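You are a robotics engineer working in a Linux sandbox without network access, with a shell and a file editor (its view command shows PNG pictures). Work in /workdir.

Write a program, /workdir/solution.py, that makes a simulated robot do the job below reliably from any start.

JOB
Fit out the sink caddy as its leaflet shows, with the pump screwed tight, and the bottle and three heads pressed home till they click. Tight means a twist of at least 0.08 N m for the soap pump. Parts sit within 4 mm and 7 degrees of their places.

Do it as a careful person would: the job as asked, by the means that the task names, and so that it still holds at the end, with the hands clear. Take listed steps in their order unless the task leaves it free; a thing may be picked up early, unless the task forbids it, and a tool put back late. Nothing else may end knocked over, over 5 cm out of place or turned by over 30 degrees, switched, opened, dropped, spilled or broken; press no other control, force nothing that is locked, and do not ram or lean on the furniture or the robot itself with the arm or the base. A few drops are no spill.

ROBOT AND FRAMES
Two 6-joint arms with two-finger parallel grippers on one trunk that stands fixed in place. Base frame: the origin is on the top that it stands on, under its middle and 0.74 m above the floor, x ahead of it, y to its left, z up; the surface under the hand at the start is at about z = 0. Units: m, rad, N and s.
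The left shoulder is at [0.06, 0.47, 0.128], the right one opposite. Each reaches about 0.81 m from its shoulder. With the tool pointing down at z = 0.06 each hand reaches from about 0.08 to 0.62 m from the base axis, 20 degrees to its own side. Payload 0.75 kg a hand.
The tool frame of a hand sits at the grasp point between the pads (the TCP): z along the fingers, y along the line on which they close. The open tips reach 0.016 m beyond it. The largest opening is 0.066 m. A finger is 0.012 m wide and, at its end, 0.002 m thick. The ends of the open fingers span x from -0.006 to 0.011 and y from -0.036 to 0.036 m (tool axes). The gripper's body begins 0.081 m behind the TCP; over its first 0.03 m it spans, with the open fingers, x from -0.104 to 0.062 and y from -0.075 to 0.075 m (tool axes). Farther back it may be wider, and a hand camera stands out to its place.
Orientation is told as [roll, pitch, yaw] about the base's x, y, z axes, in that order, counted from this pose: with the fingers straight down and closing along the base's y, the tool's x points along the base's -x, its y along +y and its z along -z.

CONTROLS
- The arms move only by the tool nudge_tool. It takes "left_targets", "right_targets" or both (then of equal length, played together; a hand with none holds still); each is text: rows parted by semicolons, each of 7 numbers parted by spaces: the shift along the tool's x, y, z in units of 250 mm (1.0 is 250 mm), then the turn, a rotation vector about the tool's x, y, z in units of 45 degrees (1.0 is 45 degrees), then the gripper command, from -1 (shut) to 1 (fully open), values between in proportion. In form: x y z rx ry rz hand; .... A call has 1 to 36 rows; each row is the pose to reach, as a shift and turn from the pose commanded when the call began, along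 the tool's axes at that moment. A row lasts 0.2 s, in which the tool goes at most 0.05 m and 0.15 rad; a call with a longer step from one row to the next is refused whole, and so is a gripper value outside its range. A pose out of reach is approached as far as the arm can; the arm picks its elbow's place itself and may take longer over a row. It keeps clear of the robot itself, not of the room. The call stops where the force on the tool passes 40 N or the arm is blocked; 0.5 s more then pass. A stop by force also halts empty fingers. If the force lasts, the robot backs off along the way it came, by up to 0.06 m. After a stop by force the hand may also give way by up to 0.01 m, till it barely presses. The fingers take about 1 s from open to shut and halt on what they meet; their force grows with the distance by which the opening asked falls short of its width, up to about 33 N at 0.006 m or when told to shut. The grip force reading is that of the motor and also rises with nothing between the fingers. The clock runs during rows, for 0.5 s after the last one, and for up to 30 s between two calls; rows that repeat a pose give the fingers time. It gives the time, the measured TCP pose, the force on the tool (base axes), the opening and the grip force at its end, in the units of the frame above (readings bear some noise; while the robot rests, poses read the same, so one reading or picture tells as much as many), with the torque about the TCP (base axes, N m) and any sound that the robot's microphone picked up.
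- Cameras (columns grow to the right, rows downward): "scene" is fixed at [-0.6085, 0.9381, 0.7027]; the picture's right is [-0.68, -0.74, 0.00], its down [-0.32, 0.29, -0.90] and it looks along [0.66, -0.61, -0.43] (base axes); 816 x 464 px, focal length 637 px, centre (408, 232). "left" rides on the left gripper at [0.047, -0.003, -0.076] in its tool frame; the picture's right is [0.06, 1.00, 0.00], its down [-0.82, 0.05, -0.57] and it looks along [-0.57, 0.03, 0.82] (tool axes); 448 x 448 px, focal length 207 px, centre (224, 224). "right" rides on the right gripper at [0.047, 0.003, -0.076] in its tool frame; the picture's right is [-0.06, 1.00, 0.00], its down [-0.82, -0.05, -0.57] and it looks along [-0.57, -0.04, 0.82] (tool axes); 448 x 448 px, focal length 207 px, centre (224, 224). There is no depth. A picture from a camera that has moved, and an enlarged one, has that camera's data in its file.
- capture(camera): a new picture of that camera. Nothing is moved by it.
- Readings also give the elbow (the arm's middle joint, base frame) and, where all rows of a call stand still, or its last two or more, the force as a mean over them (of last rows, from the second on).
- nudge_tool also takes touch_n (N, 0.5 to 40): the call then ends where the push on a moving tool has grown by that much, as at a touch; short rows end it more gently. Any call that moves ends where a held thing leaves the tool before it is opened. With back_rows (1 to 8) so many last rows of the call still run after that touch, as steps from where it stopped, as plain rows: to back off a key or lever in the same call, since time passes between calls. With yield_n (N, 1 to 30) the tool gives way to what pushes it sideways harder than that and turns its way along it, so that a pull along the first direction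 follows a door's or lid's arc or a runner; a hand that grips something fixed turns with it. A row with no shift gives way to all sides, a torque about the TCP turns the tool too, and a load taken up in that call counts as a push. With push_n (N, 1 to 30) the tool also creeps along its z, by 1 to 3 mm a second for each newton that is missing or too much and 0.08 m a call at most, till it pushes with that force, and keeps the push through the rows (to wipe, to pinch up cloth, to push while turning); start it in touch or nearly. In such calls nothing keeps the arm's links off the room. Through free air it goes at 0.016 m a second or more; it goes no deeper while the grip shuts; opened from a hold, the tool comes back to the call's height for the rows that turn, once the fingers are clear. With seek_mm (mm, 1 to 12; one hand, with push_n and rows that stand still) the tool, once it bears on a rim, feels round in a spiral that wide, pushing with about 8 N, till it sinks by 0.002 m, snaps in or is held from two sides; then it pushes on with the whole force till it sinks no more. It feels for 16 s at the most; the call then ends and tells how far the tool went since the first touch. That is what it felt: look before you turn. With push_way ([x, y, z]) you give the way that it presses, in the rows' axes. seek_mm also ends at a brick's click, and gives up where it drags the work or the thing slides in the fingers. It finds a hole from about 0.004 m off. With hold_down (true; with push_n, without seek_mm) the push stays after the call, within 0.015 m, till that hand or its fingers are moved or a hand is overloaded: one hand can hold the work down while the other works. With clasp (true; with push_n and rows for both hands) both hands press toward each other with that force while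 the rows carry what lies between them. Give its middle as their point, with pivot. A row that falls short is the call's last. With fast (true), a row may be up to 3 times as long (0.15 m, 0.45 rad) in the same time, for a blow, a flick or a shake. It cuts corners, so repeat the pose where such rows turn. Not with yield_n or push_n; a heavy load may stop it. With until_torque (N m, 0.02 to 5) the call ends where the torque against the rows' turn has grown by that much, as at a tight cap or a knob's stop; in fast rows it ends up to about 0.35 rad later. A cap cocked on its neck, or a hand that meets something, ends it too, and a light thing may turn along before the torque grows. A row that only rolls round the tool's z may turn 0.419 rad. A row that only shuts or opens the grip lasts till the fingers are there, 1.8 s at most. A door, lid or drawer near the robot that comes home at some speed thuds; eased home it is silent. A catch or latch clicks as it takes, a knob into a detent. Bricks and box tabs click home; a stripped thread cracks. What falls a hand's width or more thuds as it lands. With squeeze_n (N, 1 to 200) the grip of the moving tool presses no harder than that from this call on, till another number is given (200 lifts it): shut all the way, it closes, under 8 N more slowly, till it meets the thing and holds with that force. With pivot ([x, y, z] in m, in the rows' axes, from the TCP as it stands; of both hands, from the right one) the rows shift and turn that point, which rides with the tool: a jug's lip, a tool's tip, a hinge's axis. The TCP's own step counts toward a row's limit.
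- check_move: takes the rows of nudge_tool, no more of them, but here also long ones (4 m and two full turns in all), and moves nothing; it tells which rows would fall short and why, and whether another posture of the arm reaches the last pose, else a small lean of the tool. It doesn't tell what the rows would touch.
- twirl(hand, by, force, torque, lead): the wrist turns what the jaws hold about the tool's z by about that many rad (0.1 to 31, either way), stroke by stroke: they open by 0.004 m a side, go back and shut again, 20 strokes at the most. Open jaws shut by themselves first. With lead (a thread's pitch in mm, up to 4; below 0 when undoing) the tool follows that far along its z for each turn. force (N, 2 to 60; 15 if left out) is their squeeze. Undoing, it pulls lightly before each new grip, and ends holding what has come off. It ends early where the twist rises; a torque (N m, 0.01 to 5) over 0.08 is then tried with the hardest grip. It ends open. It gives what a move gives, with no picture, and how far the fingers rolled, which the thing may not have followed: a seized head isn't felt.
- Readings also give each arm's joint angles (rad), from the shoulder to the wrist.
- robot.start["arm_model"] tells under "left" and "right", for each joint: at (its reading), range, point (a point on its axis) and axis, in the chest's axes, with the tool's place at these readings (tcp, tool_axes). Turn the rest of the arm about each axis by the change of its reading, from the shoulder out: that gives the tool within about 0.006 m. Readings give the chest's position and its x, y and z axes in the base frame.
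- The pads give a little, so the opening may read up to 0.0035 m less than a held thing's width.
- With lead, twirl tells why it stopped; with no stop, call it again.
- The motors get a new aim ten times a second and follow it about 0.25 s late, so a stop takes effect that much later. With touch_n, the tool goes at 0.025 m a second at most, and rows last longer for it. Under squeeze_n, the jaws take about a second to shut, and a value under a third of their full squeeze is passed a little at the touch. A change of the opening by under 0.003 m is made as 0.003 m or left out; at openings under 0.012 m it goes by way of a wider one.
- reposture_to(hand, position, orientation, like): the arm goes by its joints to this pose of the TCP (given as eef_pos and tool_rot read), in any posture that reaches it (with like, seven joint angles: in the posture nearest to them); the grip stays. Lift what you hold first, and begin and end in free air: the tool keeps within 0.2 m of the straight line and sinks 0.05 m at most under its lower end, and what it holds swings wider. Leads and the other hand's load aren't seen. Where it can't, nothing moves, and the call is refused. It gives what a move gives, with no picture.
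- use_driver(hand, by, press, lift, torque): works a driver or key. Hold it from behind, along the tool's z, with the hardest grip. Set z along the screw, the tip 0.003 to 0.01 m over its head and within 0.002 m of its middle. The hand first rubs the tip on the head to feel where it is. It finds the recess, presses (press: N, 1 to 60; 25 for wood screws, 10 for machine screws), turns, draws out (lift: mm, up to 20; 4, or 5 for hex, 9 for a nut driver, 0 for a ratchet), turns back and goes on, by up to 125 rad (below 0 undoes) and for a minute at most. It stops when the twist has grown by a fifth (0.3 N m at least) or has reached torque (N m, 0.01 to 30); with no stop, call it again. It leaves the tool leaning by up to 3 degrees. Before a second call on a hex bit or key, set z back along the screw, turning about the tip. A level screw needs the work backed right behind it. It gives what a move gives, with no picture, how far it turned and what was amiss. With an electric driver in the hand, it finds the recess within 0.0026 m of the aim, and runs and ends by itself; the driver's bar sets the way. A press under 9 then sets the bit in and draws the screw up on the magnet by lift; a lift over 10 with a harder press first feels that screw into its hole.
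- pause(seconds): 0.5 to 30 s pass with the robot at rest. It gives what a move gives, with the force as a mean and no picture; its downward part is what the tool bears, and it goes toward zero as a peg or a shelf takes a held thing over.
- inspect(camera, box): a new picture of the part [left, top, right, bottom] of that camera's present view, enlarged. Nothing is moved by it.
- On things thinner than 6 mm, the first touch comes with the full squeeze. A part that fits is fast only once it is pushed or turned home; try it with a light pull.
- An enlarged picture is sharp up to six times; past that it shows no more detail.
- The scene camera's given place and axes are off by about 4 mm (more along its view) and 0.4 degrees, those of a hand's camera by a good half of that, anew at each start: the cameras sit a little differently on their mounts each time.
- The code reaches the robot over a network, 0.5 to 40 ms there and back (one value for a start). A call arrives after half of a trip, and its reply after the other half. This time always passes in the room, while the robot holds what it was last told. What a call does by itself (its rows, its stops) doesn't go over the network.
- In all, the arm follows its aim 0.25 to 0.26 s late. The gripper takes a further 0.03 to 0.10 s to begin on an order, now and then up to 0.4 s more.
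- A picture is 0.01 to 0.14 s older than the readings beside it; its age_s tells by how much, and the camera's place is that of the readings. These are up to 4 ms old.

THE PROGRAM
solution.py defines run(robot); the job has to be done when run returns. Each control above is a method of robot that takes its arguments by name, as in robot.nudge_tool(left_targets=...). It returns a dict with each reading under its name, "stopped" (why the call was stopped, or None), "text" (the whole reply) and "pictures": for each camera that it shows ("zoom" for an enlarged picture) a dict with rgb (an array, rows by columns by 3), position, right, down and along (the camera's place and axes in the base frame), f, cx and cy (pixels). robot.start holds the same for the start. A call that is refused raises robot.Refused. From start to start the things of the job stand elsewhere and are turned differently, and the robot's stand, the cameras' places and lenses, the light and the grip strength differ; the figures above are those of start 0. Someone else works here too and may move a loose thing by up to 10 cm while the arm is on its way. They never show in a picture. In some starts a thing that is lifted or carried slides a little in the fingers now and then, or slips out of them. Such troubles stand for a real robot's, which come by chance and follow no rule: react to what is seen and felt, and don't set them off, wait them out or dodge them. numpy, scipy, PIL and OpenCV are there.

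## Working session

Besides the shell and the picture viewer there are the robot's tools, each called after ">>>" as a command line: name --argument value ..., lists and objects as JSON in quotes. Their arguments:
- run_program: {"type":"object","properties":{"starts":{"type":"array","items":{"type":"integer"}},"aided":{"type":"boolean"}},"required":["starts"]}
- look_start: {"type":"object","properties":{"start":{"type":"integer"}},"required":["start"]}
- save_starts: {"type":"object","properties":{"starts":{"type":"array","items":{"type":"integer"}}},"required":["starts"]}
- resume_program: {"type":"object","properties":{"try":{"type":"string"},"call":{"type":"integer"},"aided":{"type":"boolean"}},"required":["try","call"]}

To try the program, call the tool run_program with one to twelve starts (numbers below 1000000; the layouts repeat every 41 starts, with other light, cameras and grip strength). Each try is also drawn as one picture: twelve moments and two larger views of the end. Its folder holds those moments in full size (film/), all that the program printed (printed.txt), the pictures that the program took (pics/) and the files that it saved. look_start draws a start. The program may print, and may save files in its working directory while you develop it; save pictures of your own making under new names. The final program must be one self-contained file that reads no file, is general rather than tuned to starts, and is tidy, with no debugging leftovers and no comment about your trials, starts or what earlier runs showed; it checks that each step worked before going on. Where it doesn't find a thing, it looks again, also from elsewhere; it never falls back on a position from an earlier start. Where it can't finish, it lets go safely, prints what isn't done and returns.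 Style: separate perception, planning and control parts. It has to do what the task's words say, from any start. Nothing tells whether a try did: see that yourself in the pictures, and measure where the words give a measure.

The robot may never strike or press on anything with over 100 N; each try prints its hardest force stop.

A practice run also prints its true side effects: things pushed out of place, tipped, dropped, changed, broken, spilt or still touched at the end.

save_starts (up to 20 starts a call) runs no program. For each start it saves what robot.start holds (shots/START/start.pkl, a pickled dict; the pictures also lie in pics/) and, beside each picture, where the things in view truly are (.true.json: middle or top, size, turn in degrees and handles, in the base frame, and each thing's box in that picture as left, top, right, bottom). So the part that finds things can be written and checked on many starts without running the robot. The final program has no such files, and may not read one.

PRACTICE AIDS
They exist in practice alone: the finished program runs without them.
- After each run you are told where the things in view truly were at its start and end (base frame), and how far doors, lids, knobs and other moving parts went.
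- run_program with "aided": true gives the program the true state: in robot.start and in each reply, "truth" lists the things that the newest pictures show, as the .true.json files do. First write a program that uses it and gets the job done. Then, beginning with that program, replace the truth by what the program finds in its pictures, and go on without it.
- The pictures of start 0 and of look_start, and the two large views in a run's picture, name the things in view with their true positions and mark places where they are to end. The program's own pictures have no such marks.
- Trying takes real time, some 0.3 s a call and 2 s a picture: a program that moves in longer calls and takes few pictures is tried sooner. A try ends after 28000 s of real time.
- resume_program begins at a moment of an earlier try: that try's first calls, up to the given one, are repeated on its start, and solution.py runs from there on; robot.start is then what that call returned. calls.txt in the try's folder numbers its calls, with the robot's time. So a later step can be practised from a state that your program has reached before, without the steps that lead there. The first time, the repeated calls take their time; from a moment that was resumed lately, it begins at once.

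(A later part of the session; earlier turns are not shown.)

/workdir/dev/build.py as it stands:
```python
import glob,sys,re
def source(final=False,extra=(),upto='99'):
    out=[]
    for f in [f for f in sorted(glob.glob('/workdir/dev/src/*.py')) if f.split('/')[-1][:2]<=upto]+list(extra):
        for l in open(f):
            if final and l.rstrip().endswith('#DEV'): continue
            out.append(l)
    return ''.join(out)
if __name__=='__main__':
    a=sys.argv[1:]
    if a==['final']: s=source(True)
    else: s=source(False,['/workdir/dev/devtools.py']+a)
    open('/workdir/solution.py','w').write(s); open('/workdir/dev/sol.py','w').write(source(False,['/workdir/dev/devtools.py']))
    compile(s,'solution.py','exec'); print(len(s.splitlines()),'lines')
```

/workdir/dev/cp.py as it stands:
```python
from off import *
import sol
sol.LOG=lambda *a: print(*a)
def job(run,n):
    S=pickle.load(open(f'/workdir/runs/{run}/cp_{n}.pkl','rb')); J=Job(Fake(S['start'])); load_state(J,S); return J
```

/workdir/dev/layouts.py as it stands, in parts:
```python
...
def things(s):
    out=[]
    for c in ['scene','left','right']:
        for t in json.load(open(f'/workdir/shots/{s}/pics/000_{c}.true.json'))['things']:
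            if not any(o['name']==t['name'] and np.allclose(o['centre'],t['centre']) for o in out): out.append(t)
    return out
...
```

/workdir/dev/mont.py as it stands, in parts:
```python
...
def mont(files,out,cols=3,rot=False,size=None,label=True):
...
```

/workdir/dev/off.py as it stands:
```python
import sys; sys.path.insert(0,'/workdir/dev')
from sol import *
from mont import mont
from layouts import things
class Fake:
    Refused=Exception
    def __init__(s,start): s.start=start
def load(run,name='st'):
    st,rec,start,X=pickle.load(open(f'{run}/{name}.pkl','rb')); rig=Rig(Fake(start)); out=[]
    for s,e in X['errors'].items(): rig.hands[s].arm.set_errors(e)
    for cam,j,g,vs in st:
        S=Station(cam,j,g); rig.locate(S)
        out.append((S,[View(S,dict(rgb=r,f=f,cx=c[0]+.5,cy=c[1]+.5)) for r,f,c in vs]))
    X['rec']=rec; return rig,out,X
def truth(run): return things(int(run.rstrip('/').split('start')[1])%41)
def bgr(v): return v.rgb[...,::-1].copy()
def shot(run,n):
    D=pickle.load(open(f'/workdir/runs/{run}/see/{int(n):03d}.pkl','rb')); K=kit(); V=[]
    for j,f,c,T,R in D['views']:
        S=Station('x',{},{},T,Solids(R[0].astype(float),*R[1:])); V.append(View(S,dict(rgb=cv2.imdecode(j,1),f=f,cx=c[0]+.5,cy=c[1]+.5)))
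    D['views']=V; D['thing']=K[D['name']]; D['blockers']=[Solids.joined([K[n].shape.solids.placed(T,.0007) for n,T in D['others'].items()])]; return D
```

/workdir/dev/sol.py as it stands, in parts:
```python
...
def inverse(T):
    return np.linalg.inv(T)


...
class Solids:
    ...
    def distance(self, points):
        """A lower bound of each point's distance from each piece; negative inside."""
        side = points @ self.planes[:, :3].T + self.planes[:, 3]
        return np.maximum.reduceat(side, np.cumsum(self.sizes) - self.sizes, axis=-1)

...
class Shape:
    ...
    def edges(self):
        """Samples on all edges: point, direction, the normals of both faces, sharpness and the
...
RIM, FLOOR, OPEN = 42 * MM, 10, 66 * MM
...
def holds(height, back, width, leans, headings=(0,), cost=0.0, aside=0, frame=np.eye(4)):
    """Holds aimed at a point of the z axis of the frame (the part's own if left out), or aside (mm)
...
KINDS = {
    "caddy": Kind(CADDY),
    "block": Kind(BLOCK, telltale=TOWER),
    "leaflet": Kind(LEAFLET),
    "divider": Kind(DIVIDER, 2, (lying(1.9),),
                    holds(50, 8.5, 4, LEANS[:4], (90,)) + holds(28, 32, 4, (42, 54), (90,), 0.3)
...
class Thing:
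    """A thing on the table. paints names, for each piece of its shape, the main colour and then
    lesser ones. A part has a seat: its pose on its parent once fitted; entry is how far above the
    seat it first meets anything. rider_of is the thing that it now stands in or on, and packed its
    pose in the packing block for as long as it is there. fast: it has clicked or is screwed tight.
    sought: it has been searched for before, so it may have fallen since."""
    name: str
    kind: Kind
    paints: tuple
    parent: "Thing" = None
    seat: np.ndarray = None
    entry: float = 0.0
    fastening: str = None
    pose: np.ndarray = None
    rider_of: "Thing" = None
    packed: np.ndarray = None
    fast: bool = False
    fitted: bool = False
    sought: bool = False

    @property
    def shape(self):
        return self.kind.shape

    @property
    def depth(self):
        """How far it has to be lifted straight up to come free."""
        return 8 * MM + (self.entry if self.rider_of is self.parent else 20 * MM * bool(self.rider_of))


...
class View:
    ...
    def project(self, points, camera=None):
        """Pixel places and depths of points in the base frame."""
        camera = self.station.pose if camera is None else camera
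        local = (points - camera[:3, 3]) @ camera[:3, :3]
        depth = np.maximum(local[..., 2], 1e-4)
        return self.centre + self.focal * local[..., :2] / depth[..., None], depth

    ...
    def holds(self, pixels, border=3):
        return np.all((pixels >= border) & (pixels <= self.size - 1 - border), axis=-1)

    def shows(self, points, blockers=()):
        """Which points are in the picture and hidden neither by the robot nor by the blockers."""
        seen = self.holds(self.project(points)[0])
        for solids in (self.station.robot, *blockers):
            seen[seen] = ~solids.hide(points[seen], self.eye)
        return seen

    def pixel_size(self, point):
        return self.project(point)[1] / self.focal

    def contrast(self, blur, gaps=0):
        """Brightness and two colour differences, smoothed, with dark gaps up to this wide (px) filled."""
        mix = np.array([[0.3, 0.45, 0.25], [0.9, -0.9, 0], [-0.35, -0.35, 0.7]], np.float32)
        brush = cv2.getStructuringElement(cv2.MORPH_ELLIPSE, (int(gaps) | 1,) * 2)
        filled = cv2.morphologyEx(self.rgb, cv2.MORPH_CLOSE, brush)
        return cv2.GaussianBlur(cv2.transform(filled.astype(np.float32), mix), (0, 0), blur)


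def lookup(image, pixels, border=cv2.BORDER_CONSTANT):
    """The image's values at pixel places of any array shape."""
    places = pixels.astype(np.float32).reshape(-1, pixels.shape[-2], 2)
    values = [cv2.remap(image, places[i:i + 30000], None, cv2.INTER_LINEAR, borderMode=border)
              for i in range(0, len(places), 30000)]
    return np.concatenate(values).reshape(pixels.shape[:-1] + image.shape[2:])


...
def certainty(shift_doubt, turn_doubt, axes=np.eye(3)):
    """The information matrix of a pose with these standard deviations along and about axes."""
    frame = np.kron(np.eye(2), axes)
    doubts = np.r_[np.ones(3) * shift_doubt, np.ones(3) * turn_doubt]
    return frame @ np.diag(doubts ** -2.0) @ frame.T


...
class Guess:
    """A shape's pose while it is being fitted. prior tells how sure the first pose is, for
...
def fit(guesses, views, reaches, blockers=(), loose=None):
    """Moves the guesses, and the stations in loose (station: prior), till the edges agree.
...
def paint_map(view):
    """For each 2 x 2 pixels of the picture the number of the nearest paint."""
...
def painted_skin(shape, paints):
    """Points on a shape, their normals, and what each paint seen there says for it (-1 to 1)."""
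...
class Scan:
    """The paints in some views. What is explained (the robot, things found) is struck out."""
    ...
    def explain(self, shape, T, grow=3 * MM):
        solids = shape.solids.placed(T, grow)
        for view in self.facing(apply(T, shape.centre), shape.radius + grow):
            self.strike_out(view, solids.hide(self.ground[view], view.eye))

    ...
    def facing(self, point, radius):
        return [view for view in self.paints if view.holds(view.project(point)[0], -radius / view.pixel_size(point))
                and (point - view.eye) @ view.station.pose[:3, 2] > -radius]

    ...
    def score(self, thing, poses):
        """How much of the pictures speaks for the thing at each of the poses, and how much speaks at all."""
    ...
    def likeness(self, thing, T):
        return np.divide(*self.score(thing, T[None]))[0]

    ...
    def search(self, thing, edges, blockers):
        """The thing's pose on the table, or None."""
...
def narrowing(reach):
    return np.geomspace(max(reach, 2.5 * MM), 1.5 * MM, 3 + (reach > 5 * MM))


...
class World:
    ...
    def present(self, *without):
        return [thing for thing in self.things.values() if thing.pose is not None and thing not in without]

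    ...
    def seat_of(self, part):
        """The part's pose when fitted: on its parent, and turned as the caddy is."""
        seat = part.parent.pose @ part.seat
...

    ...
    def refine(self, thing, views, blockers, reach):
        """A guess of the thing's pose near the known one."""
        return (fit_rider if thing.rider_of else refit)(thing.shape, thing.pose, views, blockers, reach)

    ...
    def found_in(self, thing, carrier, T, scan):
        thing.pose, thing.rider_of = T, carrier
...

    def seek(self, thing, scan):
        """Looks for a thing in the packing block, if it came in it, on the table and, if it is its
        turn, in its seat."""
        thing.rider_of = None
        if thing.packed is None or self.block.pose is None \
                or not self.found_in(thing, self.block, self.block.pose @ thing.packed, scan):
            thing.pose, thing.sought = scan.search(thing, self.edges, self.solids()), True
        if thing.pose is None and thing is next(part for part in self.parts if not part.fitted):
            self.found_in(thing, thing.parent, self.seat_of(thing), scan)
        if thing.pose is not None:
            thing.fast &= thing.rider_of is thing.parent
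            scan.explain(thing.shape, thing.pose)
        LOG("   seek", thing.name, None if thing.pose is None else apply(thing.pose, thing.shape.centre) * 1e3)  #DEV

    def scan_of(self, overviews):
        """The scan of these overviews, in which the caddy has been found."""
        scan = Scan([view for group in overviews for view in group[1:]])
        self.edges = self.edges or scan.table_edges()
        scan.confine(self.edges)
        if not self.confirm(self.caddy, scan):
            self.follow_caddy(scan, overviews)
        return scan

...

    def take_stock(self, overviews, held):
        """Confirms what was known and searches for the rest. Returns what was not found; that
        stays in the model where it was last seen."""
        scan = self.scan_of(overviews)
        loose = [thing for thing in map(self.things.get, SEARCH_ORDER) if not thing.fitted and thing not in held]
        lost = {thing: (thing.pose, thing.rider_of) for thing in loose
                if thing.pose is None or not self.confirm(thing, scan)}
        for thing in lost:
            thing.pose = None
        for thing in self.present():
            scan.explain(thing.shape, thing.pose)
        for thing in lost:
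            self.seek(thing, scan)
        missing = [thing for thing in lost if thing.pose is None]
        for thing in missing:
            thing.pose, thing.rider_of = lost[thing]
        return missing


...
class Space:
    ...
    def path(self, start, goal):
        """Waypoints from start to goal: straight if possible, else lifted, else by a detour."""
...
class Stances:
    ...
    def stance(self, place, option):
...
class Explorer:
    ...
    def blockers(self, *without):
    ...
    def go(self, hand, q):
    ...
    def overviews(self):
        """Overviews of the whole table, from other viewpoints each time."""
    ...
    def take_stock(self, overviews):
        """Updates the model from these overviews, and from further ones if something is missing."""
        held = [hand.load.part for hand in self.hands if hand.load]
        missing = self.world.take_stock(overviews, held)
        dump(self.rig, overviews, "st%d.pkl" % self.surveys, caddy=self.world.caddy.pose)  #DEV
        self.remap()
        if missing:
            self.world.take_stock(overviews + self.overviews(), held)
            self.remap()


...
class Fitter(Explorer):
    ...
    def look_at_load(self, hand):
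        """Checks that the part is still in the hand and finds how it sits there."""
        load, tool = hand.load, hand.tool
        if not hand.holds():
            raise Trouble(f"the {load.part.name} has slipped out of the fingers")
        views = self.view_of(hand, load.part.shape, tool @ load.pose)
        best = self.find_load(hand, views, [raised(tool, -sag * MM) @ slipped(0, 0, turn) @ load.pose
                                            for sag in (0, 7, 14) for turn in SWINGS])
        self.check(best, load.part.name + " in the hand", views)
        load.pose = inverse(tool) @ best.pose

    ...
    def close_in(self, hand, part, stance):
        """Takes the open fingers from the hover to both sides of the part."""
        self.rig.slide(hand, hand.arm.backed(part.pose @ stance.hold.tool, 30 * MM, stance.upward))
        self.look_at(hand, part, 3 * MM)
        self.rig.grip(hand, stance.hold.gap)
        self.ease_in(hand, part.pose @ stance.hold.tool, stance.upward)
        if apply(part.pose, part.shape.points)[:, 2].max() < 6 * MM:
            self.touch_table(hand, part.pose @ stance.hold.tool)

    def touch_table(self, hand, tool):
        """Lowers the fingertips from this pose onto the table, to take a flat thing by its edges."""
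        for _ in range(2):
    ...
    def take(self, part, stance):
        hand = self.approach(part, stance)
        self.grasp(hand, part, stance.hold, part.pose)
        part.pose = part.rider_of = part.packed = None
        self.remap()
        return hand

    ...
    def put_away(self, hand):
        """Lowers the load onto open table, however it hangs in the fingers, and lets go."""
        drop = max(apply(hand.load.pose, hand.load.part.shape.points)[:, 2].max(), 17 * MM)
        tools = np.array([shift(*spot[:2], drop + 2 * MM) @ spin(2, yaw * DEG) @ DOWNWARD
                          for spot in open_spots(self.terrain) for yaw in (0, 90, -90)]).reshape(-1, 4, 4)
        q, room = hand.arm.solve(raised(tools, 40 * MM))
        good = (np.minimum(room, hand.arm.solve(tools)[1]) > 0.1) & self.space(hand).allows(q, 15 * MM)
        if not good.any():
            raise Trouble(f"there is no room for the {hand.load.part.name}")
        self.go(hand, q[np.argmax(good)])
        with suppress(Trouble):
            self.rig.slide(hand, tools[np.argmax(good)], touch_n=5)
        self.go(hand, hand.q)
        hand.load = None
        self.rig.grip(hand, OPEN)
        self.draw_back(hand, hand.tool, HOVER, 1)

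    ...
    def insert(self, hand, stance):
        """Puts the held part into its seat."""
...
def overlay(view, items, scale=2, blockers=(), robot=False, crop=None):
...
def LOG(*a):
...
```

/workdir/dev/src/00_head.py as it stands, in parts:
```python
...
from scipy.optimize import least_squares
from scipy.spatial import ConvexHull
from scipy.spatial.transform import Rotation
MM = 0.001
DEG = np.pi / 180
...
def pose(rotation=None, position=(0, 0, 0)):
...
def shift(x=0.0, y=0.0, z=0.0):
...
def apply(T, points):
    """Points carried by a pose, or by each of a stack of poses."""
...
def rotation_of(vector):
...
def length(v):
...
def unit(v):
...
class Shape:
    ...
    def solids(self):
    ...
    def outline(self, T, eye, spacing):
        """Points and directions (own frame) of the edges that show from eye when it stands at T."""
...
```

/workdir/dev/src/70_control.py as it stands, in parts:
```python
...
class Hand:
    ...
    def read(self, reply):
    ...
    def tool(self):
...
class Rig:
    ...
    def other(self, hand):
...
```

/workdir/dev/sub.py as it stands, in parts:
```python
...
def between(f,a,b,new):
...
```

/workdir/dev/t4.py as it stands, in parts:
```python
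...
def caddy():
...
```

```bash
cd /workdir; sed -n '/^class Terrain/,/^def viewpoints/p' dev/src/50_space.py | head -100; sed -n '/^class Solids/,/^class Shape/p' dev/src/00_head.py | grep -A3 "def \|^class"| grep "def \|\"\"\""; grep -n "^def " dev/src/00_head.py | cut -c1-90; ls runs/062_start31 runs/062_start28| grep "st[0-9]\|cp_" | tr '\n' ' '
```

```text
class Terrain:
    """A height map of the table with everything on it. Without edges the table is unexplored."""
    CELL, CORNER, SIZE = 2 * MM, np.array([-0.4, -0.9]), np.array([650, 900])

    def __init__(self, placed, edges):
        right, left = edges or NARROWEST
        x, y = np.meshgrid(*(self.CORNER[i] + self.CELL * np.arange(self.SIZE[i]) for i in (0, 1)),
                           indexing="ij", sparse=True)
        self.heights = np.where((x > 0.78) | (y < right - 0.025), 0.9, 0.22 * (y > left + 0.02)).astype(np.float32)
        if edges is None:
            self.heights = np.maximum(self.heights, np.clip(2 * (x - 0.33), 0.14, 0.28)).astype(np.float32)
        for shape, T in placed:
            for cloud, planes in zip(shape.clouds, shape.solids.placed(T, MM).pieces()):
                self.draw(apply(T, cloud), planes)
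        self.grown = {}

    def cells(self, points):
        return np.clip(((points[..., :2] - self.CORNER) / self.CELL + 0.5).astype(int), 0, self.SIZE - 1)

    def draw(self, cloud, planes):
        low, high = self.cells(cloud.min(0) - 2 * MM), self.cells(cloud.max(0) + 2 * MM) + 1
        x, y = (self.CORNER[i] + self.CELL * np.arange(low[i], high[i]) for i in (0, 1))
        top = np.full((len(x), len(y)), np.inf)
        bottom = -top
        for a, b, c, d in planes:
            level = -(a * x[:, None] + b * y + d) / (c if abs(c) > 1e-6 else 1e-6)
            if c > -1e-6:
                top = np.minimum(top, level)
            else:
                bottom = np.maximum(bottom, level)
        patch = self.heights[low[0]:high[0], low[1]:high[1]]
        patch[...] = np.maximum(patch, np.where(top > bottom, top - MM, 0))

    def height(self, points, margin):
        """The greatest height within margin of each point."""
        size = 2 * int(margin / self.CELL + 0.25) + 1
        if size not in self.grown:
            self.grown[size] = cv2.dilate(self.heights, cv2.getStructuringElement(cv2.MORPH_ELLIPSE, (size, size)))
        cells = self.cells(points)
        return self.grown[size][cells[..., 0], cells[..., 1]]

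    def clears(self, poses, points, margin):
        """For each of the poses, whether the points that it carries keep the margin."""
        free = np.ones(len(poses), bool)
        for some in np.array_split(np.arange(len(poses)), len(poses) * len(points) // 100000 + 1):
            placed = apply(poses[some], points)
            free[some] = np.all(placed[..., 2] > self.height(placed, margin) + margin, axis=-1)
        return free


class Space:
    """The room in which one arm may move, with its fingers this far apart and perhaps a load
    (its shape and its pose in the tool frame). other holds the balls around the other arm."""

    def __init__(self, arm, terrain, other=None, gap=OPEN, load=None):
        self.arm, self.terrain, self.other, self.gap, self.load = arm, terrain, other, round(gap, 3), load

    def with_gap(self, gap):
        return Space(self.arm, self.terrain, self.other, gap, self.load)

    def spares_robot(self, q, margin):
        centres, radii = arm_balls(self.arm, q)
        free = ball_gaps((centres[:, :4], radii[:4]), (centres[:, 8:], radii[8:])).min((1, 2)) > 0.01
        from_foot = np.min(length(centres[:, 8:] - apply(self.arm.base, -0.12 * UP)) - radii[8:], 1)
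        free &= from_foot > min(16 * margin, 0.14)
        if self.other is not None:
            free &= ball_gaps((centres, radii), self.other).min((1, 2)) > 0.02
        return free

    def fits_arm(self, q, margin):
        upper, fore = self.arm.links(q)[:2]
        return self.terrain.clears(fore, skin_of(FOREARM, 30 * MM), max(margin, 14 * MM)) \
            & self.terrain.clears(upper, UPPER_ARM.points[4:], 6 * MM)

    def fits_hand(self, q, margin):
        spacing, tool = 6 * MM if margin < 6 * MM else 14 * MM, self.arm.tool(q)
        free = self.terrain.clears(tool, hand_points(self.gap, spacing), margin)
        free[free] = self.terrain.clears(tool[free], skin_of(PALM, 14 * MM), max(margin, 6 * MM))
        if self.load:
            free[free] = self.terrain.clears(tool[free], apply(self.load[1], skin_of(self.load[0], spacing)), margin)
        return free

    def allows(self, q, margin):
        free = self.spares_robot(q, margin)
        for check in (self.fits_hand, self.fits_arm):
            free[free] = check(q[free], margin)
        return free

    def escape(self, start):
        """A short way from a cramped posture to a free one, on which nothing gets worse."""
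        for shoulder, elbow in ((-1, 0), (-0.5, -0.5), (0, -1), (0.4, -1), (1, -1.6)):
            way = start + 0.02 * np.arange(20)[:, None] * [0, shoulder, elbow, 0, 0, 0]
            free = np.array([check(way, 4 * MM) for check in (self.spares_robot, self.fits_hand, self.fits_arm)])
            end = np.argmax(free.all(0))
            if free[:, end].all() and free[free[:, 0], :end].all() and (free[2, 0] or shoulder >= 0):
                return way[:end + 1]
        raise Trouble("the arm is hemmed in")

    def passable(self, waypoints, margin):
        """Whether the way is free; the margin may be narrower close to its two ends."""
    """Convex pieces, each as the planes that bound it and a ball around it."""
    def __init__(self, planes, sizes, centres, radii):
    def around(cls, clouds):
    def joined(cls, groups):
    def placed(self, T, grow=0.0):
    def pieces(self):
    def distance(self, points):
        """A lower bound of each point's distance from each piece; negative inside."""
    def hide(self, points, eye):
        """Which of the points cannot be seen from eye."""
40:def pose(rotation=None, position=(0, 0, 0)):
48:def shift(x=0.0, y=0.0, z=0.0):
52:def spin(axis, angle):
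64:def inverse(T):
68:def apply(T, points):
76:def rotation_of(vector):
80:def vector_of(rotation):
89:def nudged(T, twist):
94:def twist_between(A, B):
98:def raised(T, height):
102:def length(v):
106:def unit(v):
110:def angle_between(a, b):
117:def ring(z, half_x, half_y=None, radius=None, count=48):
128:def loft(*rings, at=np.eye(4)):
133:def rounded(low, high, half_x, half_y, corner, edge, at=np.eye(4)):
143:def corners(*points):
148:def box(x, y, z):
cp_1023.pkl cp_1037.pkl cp_1061.pkl cp_1105.pkl cp_115.pkl cp_1156.pkl cp_1201.pkl cp_1226.pkl cp_128.pkl cp_1280.pkl cp_1292.pkl cp_1325.pkl cp_1338.pkl cp_1399.pkl cp_1411.pkl cp_1448.pkl cp_1462.pkl cp_1579.pkl cp_1693.pkl cp_1807.pkl cp_1921.pkl cp_2037.pkl cp_2046.pkl cp_2061.pkl cp_2180.pkl cp_2294.pkl cp_2410.pkl cp_245.pkl cp_2526.pkl cp_2640.pkl cp_2649.pkl cp_2665.pkl cp_2782.pkl cp_2902.pkl cp_2921.pkl cp_2952.pkl cp_2986.pkl cp_3006.pkl cp_3050.pkl cp_3094.pkl cp_3112.pkl cp_3155.pkl cp_3226.pkl cp_361.pkl cp_475.pkl cp_589.pkl cp_705.pkl cp_714.pkl cp_731.pkl cp_781.pkl cp_795.pkl cp_908.pkl st1.pkl st10.pkl st12.pkl st14.pkl st16.pkl st17.pkl st19.pkl st2.pkl st21.pkl st23.pkl st25.pkl st27.pkl st29.pkl st31.pkl st33.pkl st35.pkl st37.pkl st39.pkl st4.pkl st6.pkl st8.pkl cp_1089.pkl cp_1105.pkl cp_116.pkl cp_1222.pkl cp_131.pkl cp_1353.pkl cp_1487.pkl cp_1620.pkl cp_1736.pkl cp_1745.pkl cp_1758.pkl cp_1789.pkl cp_1805.pkl cp_1924.pkl cp_2040.pkl cp_2156.pkl cp_2270.pkl cp_2386.pkl cp_2395.pkl cp_248.pkl cp_2516.pkl cp_2532.pkl cp_2566.pkl cp_2587.pkl cp_2618.pkl cp_2662.pkl cp_2717.pkl cp_2765.pkl cp_2786.pkl cp_2903.pkl cp_2921.pkl cp_2952.pkl cp_2995.pkl cp_3047.pkl cp_3095.pkl cp_3134.pkl cp_3180.pkl cp_3189.pkl cp_3212.pkl cp_3240.pkl cp_3280.pkl cp_3343.pkl cp_3363.pkl cp_3435.pkl cp_3450.pkl cp_3477.pkl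 cp_3521.pkl cp_3591.pkl cp_364.pkl cp_478.pkl cp_592.pkl cp_708.pkl cp_717.pkl cp_731.pkl cp_764.pkl cp_778.pkl cp_898.pkl cp_913.pkl cp_949.pkl cp_965.pkl cp_996.pkl st1.pkl st10.pkl st12.pkl st14.pkl st16.pkl st18.pkl st2.pkl st20.pkl st22.pkl st24.pkl st26.pkl st28.pkl st30.pkl st32.pkl st34.pkl st36.pkl st39.pkl st4.pkl st6.pkl st8.pkl 
```

```bash
cd /workdir; cat > dev/src/42_hunt.py <<'E'


# ======================================================================================
# Perception: finding a fallen thing in any pose
# ======================================================================================

class Hunt:
    """The edges around a point that none of the known things accounts for. Each pixel holds its
    edge's strength and twice its direction as a complex number, so that clutter cancels out."""

    def __init__(self, scan, point, known, blockers):
        self.scan, self.point, self.blockers, self.random = scan, point, blockers, np.random.default_rng(0)
        self.grid = point * [1, 1, 0] + np.mgrid[-100:101:8, -100:101:8, 8:165:8].reshape(3, -1).T * MM
        self.views = sorted(scan.facing(point, 0), key=lambda view: -np.mean(view.shows(self.grid[::50])))[:10]
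        self.fields = [self.strange_edges(view, known) for view in self.views]

    def strange_edges(self, view, known):
        image = view.contrast(0.9)
        field = np.sum((cv2.Sobel(image, -1, 1, 0) + 1j * cv2.Sobel(image, -1, 0, 1)) ** 2, -1) / 64
        field /= np.abs(field) + 9
        strange = np.ones(field.shape, np.uint8)
        for shape, T in known:
            points = apply(T, shape.outline(T, view.eye, 1.5 * MM)[0])
            pixels = view.project(points[view.shows(points, self.blockers)])[0].round().astype(int)
            strange[pixels[:, 1], pixels[:, 0]] = 0
        field *= cv2.erode(strange, np.ones((5, 5)))
        return np.float32(np.dstack([field.real, field.imag]))

    def blurred(self, fields, width):
        return [cv2.GaussianBlur(field, (0, 0), width / view.pixel_size(self.point)) for view, field in zip(self.views, fields)]

    def likely_places(self, shape):
        """Where the shape's middle may be: places with strange edges around them in all views."""
        busy = self.blurred([length(field) for field in self.fields], shape.radius / 2)
        votes = sum(np.sqrt(lookup(image, view.project(self.grid)[0])) for view, image in zip(self.views, busy))
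        seen = sum(view.holds(view.project(self.grid)[0]) for view in self.views)
        return self.grid[np.argsort(-votes / (seen + 1))[:2500]]

    def best_place(self, shape, turned, places, fields, spacing):
        """The shape, turned thus, at that of the places where the edges agree best: the score and the pose."""
        middle, total = places.mean(0), np.zeros(len(places))
        T = shift(*middle) @ turned @ shift(*-shape.centre)
        for view, field in zip(self.views, fields):
            points, ways = shape.outline(T, view.eye, spacing)
            along = view.project(apply(T, points + 1e-4 * ways))[0] - view.project(apply(T, points))[0]
            doubled = -np.square(unit(along) @ [1, 1j])
            values = lookup(field, view.project(places[:, None] - middle + apply(T, points))[0])
            total += values[..., 0] @ doubled.real + values[..., 1] @ doubled.imag
        return total.max(), shift(*places[np.argmax(total)] - middle) @ T

    def candidates(self, shape):
        """A few poses that agree well with the strange edges, found from coarse to fine."""
        places, fields = self.likely_places(shape), self.blurred(self.fields, 4 * MM)
        turns = [pose(R) for R in Rotation.random(400, self.random).as_matrix()]
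        found = [self.best_place(shape, turned, places, fields, shape.radius / 5) for turned in turns]
        for keep, width in ((40, 3 * MM), (16, 2 * MM), (8, 1.2 * MM)):
            fields, kept = self.blurred(self.fields, width), sorted(found, key=lambda entry: -entry[0])[:keep]
            found = [max((self.best_place(shape, pose(rotation_of(turn) @ T[:3, :3]), apply(T, shape.centre) + self.random.normal(0, 1.3 * width, (40, 3)), fields, shape.radius / 10)
                          for turn in self.random.normal(0, 1.5 * width / shape.radius, (12, 3))), key=lambda entry: entry[0]) for _, T in kept]
        return [T for _, T in found]
E
grep -n "^import\|^from" dev/src/00_head.py; sed -i 's/^from scipy.spatial import ConvexHull/from scipy.spatial import ConvexHull\nfrom scipy.spatial.transform import Rotation/' dev/src/00_head.py; python3 dev/build.py
cat > dev/hunt.py <<'E'
from cp import *
import time
sol.LOG=lambda *a:0
CASES=[('062_start28',245,'first divider',(421,88),(421,58,44)),('062_start28',1579,'dish head',(360,-118),(361,-123,134)),('062_start29',246,'first divider',(341,46),(353,40,70)),
('062_start29',1569,'dish head',(269,-85),(305,-91,62)),('062_start30',690,'pump head',(256,-44),(278,-66,11)),('062_start30',1452,'cup handle',(380,-228),(420,-204,29)),
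('062_start31',248,'first divider',(339,-36),(349,-37,70)),('062_start31',1222,'pump head',(265,-100),(264,-42,10)),
('062_start32',1006,'pump head',(450,-52),(494,-78,13)),('062_start33',303,'first divider',(332,59),(336,80,57)),('062_start33',852,'second divider',(345,129),(333,73,44)),('063_start36',307,'first divider',(250,150),(274,178,35))]
def case(k):
    run,n,name,near,true=CASES[k]; J=job(run,n); s=J.surveys; ov=[]
    while not os.path.exists(f'/workdir/runs/{run}/st{s}.pkl'): s-=1
    for t in (s,s+2):
        if os.path.exists(f'/workdir/runs/{run}/st{t}.pkl'): rig,st,X=load('/workdir/runs/'+run,f'st{t}'); ov+=[v for _,v in st]
    W=J.world; p=W.things[name]; p.pose=p.rider_of=None
    return J,W,p,ov,np.array([*near,45])*MM,np.array(true)*MM
if __name__=='__main__':
    ims=[]
    for k in map(int,sys.argv[1:]):
        J,W,p,ov,near,true=case(k); scan=Scan([v for g in ov for v in g[1:]]); t0=time.time()
        H=Hunt(scan,near,[(t.shape,t.pose) for t in W.present()],W.solids()); 
        print(k,p.name,len(H.views),'place rank',np.argmax(length(H.likely_places(p.shape)-true)<.008))
        C=H.candidates(p.shape); F=H.blurred(H.fields,.8*MM); out=[]
        for T in C:
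            G=Guess(p.shape,T,certainty(3*MM,8*DEG)); fit([G],H.views,narrowing(4*MM),W.solids()); c=apply(G.pose,p.shape.centre)
            a=H.best_place(p.shape,pose(G.pose[:3,:3]),c[None],F,3*MM)[0]
            out.append((G.support,G.seen,a*3*MM/max(G.seen,1e-3),scan.likeness(p,G.pose),length(c-true)*1e3,G.pose))
        out.sort(key=lambda o:-o[0]*o[1]*o[2])
        for o in out[:2]+[o for o in out[2:] if (o[4]<6)!=(out[0][4]<6)][:2]: print('   ',np.array(o[:5]))
        print('   %.0f s'%(time.time()-t0))
        for v in [v for v in H.views if v.shows(true[None])[0]][:2]:
            u=v.project(true)[0].astype(int); a,b=np.clip(u-70,0,448-140)*2
            ims+=[overlay(v,[(p.shape,out[0][5])])[b:b+280,a:a+280]]
    mont(ims,'/workdir/dev/m.png',6,size=230)
E
cd dev; rm -f m.png; python3 hunt.py 0 1 2 3 4 5 6 7 8 9 10 11
```

```text
7:import itertools
8:from contextlib import suppress
9:from dataclasses import dataclass
10:from functools import cached_property, lru_cache
12:import cv2
13:import numpy as np
14:from scipy.optimize import least_squares
15:from scipy.spatial import ConvexHull
16:from scipy.spatial.transform import Rotation
3021 lines
0 first divider 7 place rank 0
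    [  0.48   0.87   0.71  -0.43 105.38]
    [  0.49   0.8    0.72  -0.16 116.1 ]
   10 s
1 dish head 10 place rank 5
    [0.84 1.15 0.62 0.78 3.3 ]
    [ 0.31  1.63  0.29  0.49 83.01]
    [ 0.3   1.58  0.3   0.49 83.61]
    [ 0.22  1.51  0.34  0.37 97.96]
   28 s
2 first divider 7 place rank 0
    [  0.87   0.08   7.04   0.24 120.52]
    [ 0.59  0.44  1.55 -0.12 61.  ]
   10 s
3 dish head 8 place rank 28
    [0.86 1.95 0.66 0.96 5.07]
    [0.86 1.96 0.66 0.96 5.08]
    [0.57 1.9  0.41 0.19 6.62]
    [ 0.33  1.56  0.43  0.18 18.1 ]
   23 s
4 pump head 7 place rank 1466
    [  0.65   0.24   2.21  -0.5  131.22]
    [  0.54   0.67   0.85  -0.51 128.62]
   13 s
5 cup handle 9 place rank 464
    [0.9  2.22 0.87 0.89 5.88]
    [0.89 2.22 0.87 0.89 5.88]
    [ 0.46  2.06  0.53  0.64 10.99]
   16 s
6 first divider 9 place rank 1274
    [0.83 1.18 0.76 0.97 3.41]
    [0.83 1.2  0.74 0.97 3.18]
    [0.73 0.83 0.96 0.96 7.6 ]
    [  0.51   0.92   0.63  -0.81 113.23]
   16 s
7 pump head 7 place rank 248
    [ 0.87  0.06  7.89 -0.28 86.22]
    [ 0.61  0.11  3.7  -0.33 83.71]
   13 s
8 pump head 10 place rank 787
    [0.91 1.44 0.71 0.67 0.57]
    [0.91 1.44 0.71 0.67 0.57]
   17 s
9 first divider 10 place rank 0
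    [ 0.96  0.06 18.18  0.59 59.95]
    [ 0.89  0.48  1.73  0.55 65.08]
   15 s
10 second divider 8 place rank 0
    [  0.93   0.18   3.25  -0.48 118.31]
    [  0.7    0.39   1.52  -0.49 114.13]
   14 s
11 first divider 10 place rank 847
    [  0.38   0.93   0.85   0.11 138.82]
    [  0.38   0.9    0.83   0.14 142.27]
   17 s
```

View /workdir/dev/m.png

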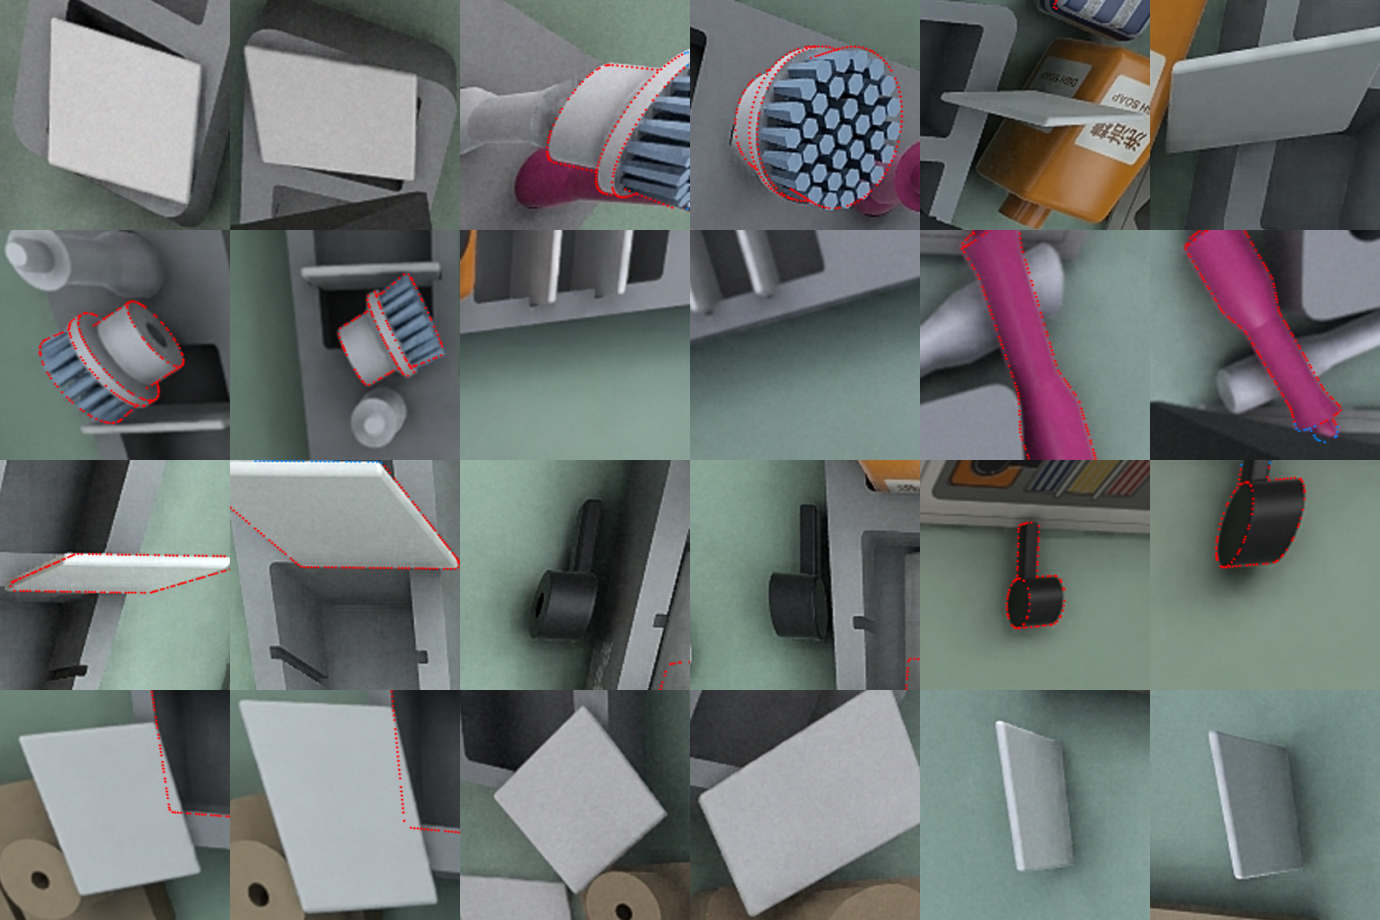

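```bash
cd /workdir; python3 - <<'E'
import sys; sys.path.insert(0,'dev'); from sub import *
between('42_hunt','    def likely_places','    def best_place','''    def likely_places(self, thing):
        """Where the thing's middle may be: outside the known things, where the views show its paints."""
        merits = painted_skin(thing.shape, thing.paints)[2].max(0).astype(np.float32)
        images = [cv2.dilate(merits[paint_map(view)], np.ones((3, 3))).repeat(2, 0).repeat(2, 1) for view in self.views]
        votes = sum(lookup(image, view.project(self.grid)[0]) for view, image in zip(self.views, self.blurred(images, 3 * MM)))
        votes /= 1 + sum(view.holds(view.project(self.grid)[0]) for view in self.views)
        votes[self.blockers[0].distance(self.grid).min(1) < -4 * MM] = -1
        return self.grid[np.argsort(-votes)[:min(2500, np.sum(votes > 0.5 * votes.max()))]]

''')
sub('42_hunt','def candidates(self, shape):','def candidates(self, thing):')
sub('42_hunt','places, fields = self.likely_places(shape), ','shape, places, fields = thing.shape, self.likely_places(thing), ')
E
python3 dev/build.py; sed -i "s/likely_places(p.shape)-true)<.008))/likely_places(p)-true)<.008),len(H.likely_places(p)))/; s/H.candidates(p.shape)/H.candidates(p)/" dev/hunt.py; cd dev; python3 hunt.py 0 1 2 3 4 5 6 7 8 9 10 11
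```

```text
3023 lines
0 first divider 7 place rank 141 1705
    [0.99 1.46 0.95 0.98 3.84]
    [0.99 1.46 0.95 0.98 3.85]
   10 s
1 dish head 10 place rank 16 2127
    [0.85 1.15 0.62 0.77 3.27]
    [ 0.22  1.64  0.31  0.39 96.44]
    [ 0.23  1.62  0.3   0.38 97.74]
    [ 0.21  1.59  0.32  0.38 97.96]
   24 s
2 first divider 7 place rank 75 454
    [0.95 1.43 0.78 0.97 4.91]
    [  0.82   0.28   1.95   0.23 104.47]
    [ 0.68  0.98  0.66  0.98 10.27]
    [ 0.62  0.43  1.58 -0.12 61.19]
   5 s
3 dish head 8 place rank 261 1489
    [0.85 1.97 0.66 0.96 5.06]
    [0.86 1.93 0.66 0.96 5.05]
    [0.57 1.91 0.4  0.19 6.56]
    [0.56 1.98 0.39 0.19 6.59]
   17 s
4 pump head 7 place rank 0 336
    [ 0.58  0.13  2.77  0.21 60.36]
    [ 0.59  0.14  2.51  0.03 64.61]
   6 s
5 cup handle 9 place rank 0 145
    [0.91 2.19 0.88 0.89 5.86]
    [0.9  2.18 0.89 0.89 5.86]
   6 s
6 first divider 9 place rank 0 33
    [0.8  1.2  0.74 0.97 3.48]
    [0.75 1.19 0.7  0.97 5.29]
    [0.73 1.2  0.71 0.97 6.25]
    [ 0.59  1.05  0.65  0.93 13.22]
   5 s
7 pump head 7 place rank 108 321
    [ 0.45  0.28  1.3   0.21 93.47]
    [ 0.4   0.64  0.58  0.13 99.87]
   5 s
8 pump head 10 place rank 23 385
    [0.91 1.44 0.71 0.67 0.58]
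    [0.74 1.52 0.62 0.61 4.44]
   7 s
9 first divider 10 place rank 736 1783
    [1.   1.69 0.96 0.98 1.95]
    [1.   1.65 0.97 0.98 1.96]
    [ 0.91  0.16  7.15  0.59 59.75]
    [ 0.87  0.48  1.7   0.54 65.2 ]
   13 s
10 second divider 8 place rank 7 1137
    [0.98 1.58 0.92 0.99 2.19]
    [0.98 1.56 0.93 0.99 2.18]
    [  0.98   0.52   2.46   0.96 104.98]
    [  0.94   0.19   6.4    0.96 104.75]
   8 s
11 first divider 10 place rank 26 182
    [0.89 1.41 0.69 0.8  2.93]
    [  0.61   0.78   0.92  -0.07 145.03]
    [  0.4    0.82   0.8    0.22 141.84]
    [  0.35   1.13   0.61  -0.2  136.43]
   6 s
```

```bash
cd /workdir; python3 - <<'E'
import sys; sys.path.insert(0,'dev'); from sub import *
s=open('dev/src/42_hunt.py').read()
i=s.index('    def candidates')
s=s[:i]+'''    def wander(self, shape, T, width, fields):
        """The best of some random poses near T, with its score."""
        turns = pose(rotation_of(self.random.normal(0, 1.5 * width / shape.radius, 3)) @ T[:3, :3]), 
        return None

'''
s=s[:s.index('    def wander')]+'''    def improve(self, shape, T, width, fields):
        """The best of some random poses near T, with its score."""
        places = apply(T, shape.centre) + self.random.normal(0, 1.3 * width, (60, 3))
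        turns = self.random.normal(0, 1.5 * width / shape.radius, (14, 3))
        return max((self.best_place(shape, rotation_of(turn) @ T[:3, :3], places, fields, shape.radius / 10)
                    for turn in turns), key=lambda entry: entry[0])

    def candidates(self, shape, places):
        """A few poses that agree well with the strange edges, found from coarse to fine."""
        fields = self.blurred(self.fields, min(4 * MM, shape.radius / 9))
        found = [self.best_place(shape, R, places, fields, shape.radius / 5)
                 for R in Rotation.random(500, self.random).as_matrix()]
        for keep, width in ((50, 3 * MM), (20, 2 * MM), (10, 1.2 * MM)):
            fields = self.blurred(self.fields, width)
            found = [self.improve(shape, T, width, fields) for _, T in sorted(found, key=lambda entry: -entry[0])[:keep]]
        return [T for _, T in found]

    def find(self, thing):
        """The thing's pose, or None."""
        shape, places = thing.shape, self.likely_places(thing)
        guesses = [fit_freely(shape, T, self.views, self.blockers, 4 * MM)
                   for T in (self.candidates(shape, places) if len(places) else ())]
        for guess in sorted(guesses, key=lambda guess: -guess.support * guess.seen):
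            whole = sum(np.sum(view.shows(apply(guess.pose, shape.outline(guess.pose, view.eye, 3 * MM)[0])))
                        for view in self.views) * 3 * MM
            LOG("      hunt", thing.name, apply(guess.pose, shape.centre) * 1e3, np.array([guess.support, guess.seen, guess.seen / (whole + 1e-9), self.scan.likeness(thing, guess.pose)])) if guess.support > 0.6 else 0  #DEV
            if guess.support > 0.7 and guess.seen > max(0.5 * whole, 0.3) and self.scan.likeness(thing, guess.pose) > 0.4:
                return guess.pose
        return None


def fit_freely(shape, T, views, blockers, reach):
    guess = Guess(shape, T, certainty(reach, reach / shape.radius))
    fit([guess], views, narrowing(reach), blockers)
    return guess
'''
open('dev/src/42_hunt.py','w').write(s)
sub('42_hunt','''    def best_place(self, shape, turned, places, fields, spacing):
        """The shape, turned thus, at that of the places where the edges agree best: the score and the pose."""''','''    def best_place(self, shape, R, places, fields, spacing):
        """The shape, turned by R, at that of the places where the edges agree best: the score and the pose."""''')
sub('42_hunt','T = shift(*middle) @ turned @ shift(*-shape.centre)','T = pose(R, middle) @ shift(*-shape.centre)')
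sub('42_hunt','''        return [cv2.GaussianBlur(field, (0, 0), width / view.pixel_size(self.point)) for view, field in zip(self.views, fields)]''','''        return [cv2.GaussianBlur(field, (0, 0), width / view.pixel_size(self.point))
                for view, field in zip(self.views, fields)]''')
sub('45_world','''        return (fit_rider if thing.rider_of else refit)(thing.shape, thing.pose, views, blockers, reach)''','''        method = fit_rider if thing.rider_of else fit_freely if thing.perched else refit
        return method(thing.shape, thing.pose, views, blockers, reach)''')
between('45_world','    def seek(self','    def scan_of','''    def hunt(self, thing, scan):
        """Looks for a thing in any pose, around where it was lost and around the caddy."""
        known = [(other.shape, other.pose) for other in self.present()]
        for point in (thing.last, *apply(self.caddy.pose, np.array([[-0.08, 0, 0], [0.08, 0, 0]]))):
            if thing.pose is None and scan.facing(point, 0):
                thing.pose = Hunt(scan, np.r_[point[:2], RIM], known, self.solids()).find(thing)
        thing.perched = thing.pose is not None

    def seek(self, thing, scan, thorough):
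        """Looks for a thing in the packing block, if it came in it, on the table and, if it is its
        turn, in its seat and, if thorough, anywhere."""
        thing.rider_of, thing.perched = None, False
        if thing.packed is None or self.block.pose is None \\
                or not self.found_in(thing, self.block, self.block.pose @ thing.packed, scan):
            thing.pose, thing.sought = scan.search(thing, self.edges, self.solids()), True
        if thing.pose is None and thing is next(part for part in self.parts if not part.fitted):
            if not self.found_in(thing, thing.parent, self.seat_of(thing), scan) and thorough and thing.last is not None:
                self.hunt(thing, scan)
        if thing.pose is not None:
            thing.fast &= thing.rider_of is thing.parent
            scan.explain(thing.shape, thing.pose)
        LOG("   seek", thing.name, None if thing.pose is None else apply(thing.pose, thing.shape.centre) * 1e3)  #DEV

''')
sub('45_world','def take_stock(self, overviews, held):','def take_stock(self, overviews, held, thorough):')
sub('45_world','''        for thing in lost:
            thing.pose = None
''','''        for thing in lost:
            if thing.pose is not None:
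                thing.pose, thing.last = None, apply(thing.pose, thing.shape.centre)
''')
sub('45_world','self.seek(thing, scan)','self.seek(thing, scan, thorough)')
sub('80_explore','self.world.take_stock(overviews, held)','self.world.take_stock(overviews, held, False)')
sub('80_explore','self.overviews(), held)','self.overviews(), held, True)')
sub('15_parts','''    sought: it has been searched for before, so it may have fallen since."""''','''    sought: it has been searched for before, so it may have fallen since; last: about where it was
    lost; perched: it has fallen onto or against other things."""''')
sub('15_parts','''    sought: bool = False
''','''    sought: bool = False
    last: np.ndarray = None
    perched: bool = False
''')
sub('15_parts','20 * MM * bool(self.rider_of))','20 * MM * bool(self.rider_of or self.perched))')
sub('85_skills','''        part.pose = part.rider_of = part.packed = None
''','''        part.pose, part.rider_of, part.packed, part.perched = None, None, None, False
''')
sub('85_skills','''        if apply(part.pose, part.shape.points)[:, 2].max() < 6 * MM:
            self.touch_table(hand, part.pose @ stance.hold.tool)

    def touch_table(self, hand, tool):
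        """Lowers the fingertips from this pose onto the table, to take a flat thing by its edges."""''','''        if apply(inverse(stance.hold.tool), part.shape.points)[:, 2].min() > 8 * MM:
            self.touch_down(hand, part.pose @ stance.hold.tool)

    def touch_down(self, hand, tool):
        """Lowers the fingertips from this pose onto what a flat thing lies on, to take it by its edges."""''')
sub('85_skills','''        self.go(hand, hand.q)
        hand.load = None
''','''        self.go(hand, hand.q)
        hand.load.part.last, hand.load = hand.tool[:3, 3], None
''')
sub('90_job','''            if not hand.holds():
                hand.load = None
''','''            if hand.load and not hand.holds():
                hand.load.part.last, hand.load = hand.tool[:3, 3], None
            if not hand.load:
''')
E
python3 dev/build.py; cat > dev/t53.py <<'E'
from off import *
for n,K in KINDS.items():
    print(n,[round(apply(inverse(h.tool),K.shape.points)[:,2].min()*1e3) for h in list(K.holds)+list(K.pushes) if apply(inverse(h.tool),K.shape.points)[:,2].min()>.003])
E
python3 dev/t53.py; cat dev/chain.py; sed -n '/^class Hand/,/^class Rig/p' dev/src/70_control.py | grep -A8 "def holds"
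```

```text
3064 lines
caddy []
block []
leaflet []
divider [9, 16, 9, 9, 16, 9]
bottle [5, 5]
pump []
pump head [13, 16, 19, 10, 13, 16, 19, 12, 5, 13, 16, 19, 16, 13, 5, 12, 19, 16, 13, 10, 19, 16, 13, 5, 12, 19, 16, 13, 13, 16, 19, 16, 13, 13, 16, 19, 12, 5]
dish handle []
cup handle []
dish head [9, 14, 19, 14, 9]
cup head [12, 15, 19, 15, 12]
pad []
from cp import *
import time
def show(s): return '%s lean %d slant %.2f cost %.2f w %d at %s'%(s.side,round(np.degrees(np.arccos(-s.tool[2,2]))),s.tool[2,1],s.cost,s.hold.width*1e3,(s.tool[:3,3]*1e3).round())
def chain(J,p,quiet=False):
    keep=p.pose,p.rider_of; say=(lambda *a:0) if quiet else print; n=0
    try:
      for _ in range(4):
        t=time.time(); s=J.route(p).from_rest(); say('  pick',show(s),round(time.time()-t,1)); side,hold=s.side,s.hold; p.pose=p.rider_of=None; n+=1
        for _ in range(3):
            t=time.time(); purpose,s=J.route(p).from_hand(side,hold)
            if purpose!='hand': break
            say('  hand',show(s[0]),show(s[1]),round(time.time()-t,1)); side,hold=s[1].side,s[1].hold; n+=1
        say('  ',purpose,show(s),round(s.place[2,2],1),round(time.time()-t,1))
        if purpose=='seat': break
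        p.pose=s.place
      else: n=0
    except Trouble as e: say('  FAIL',e); n=0
    p.pose,p.rider_of=keep; return n
sol.LOG=lambda *a:0
if __name__=='__main__':
  for a in sys.argv[1:]:
    run,n,name=a.split(':'); J=job(run,int(n)); p=J.world.things[name]; print(a,(apply(p.pose,p.shape.centre)*1e3).round(),p.pose[:3,2].round(2)); R=J.route(p)
    print('   starts',[(s[0],round(np.degrees(np.arccos(-h.tool[2,2])))) for (s,h),c in zip(R.options,R.starts.cost[0]) if np.isfinite(c)],'finishes',np.isfinite(R.finishes.cost).sum()); chain(J,p)
    def holds(self):
        """Whether the fingers still stand about as they did when they took their load."""
        return self.load is not None and self.gap > 0.6 * self.load.gap


class Rig:
```

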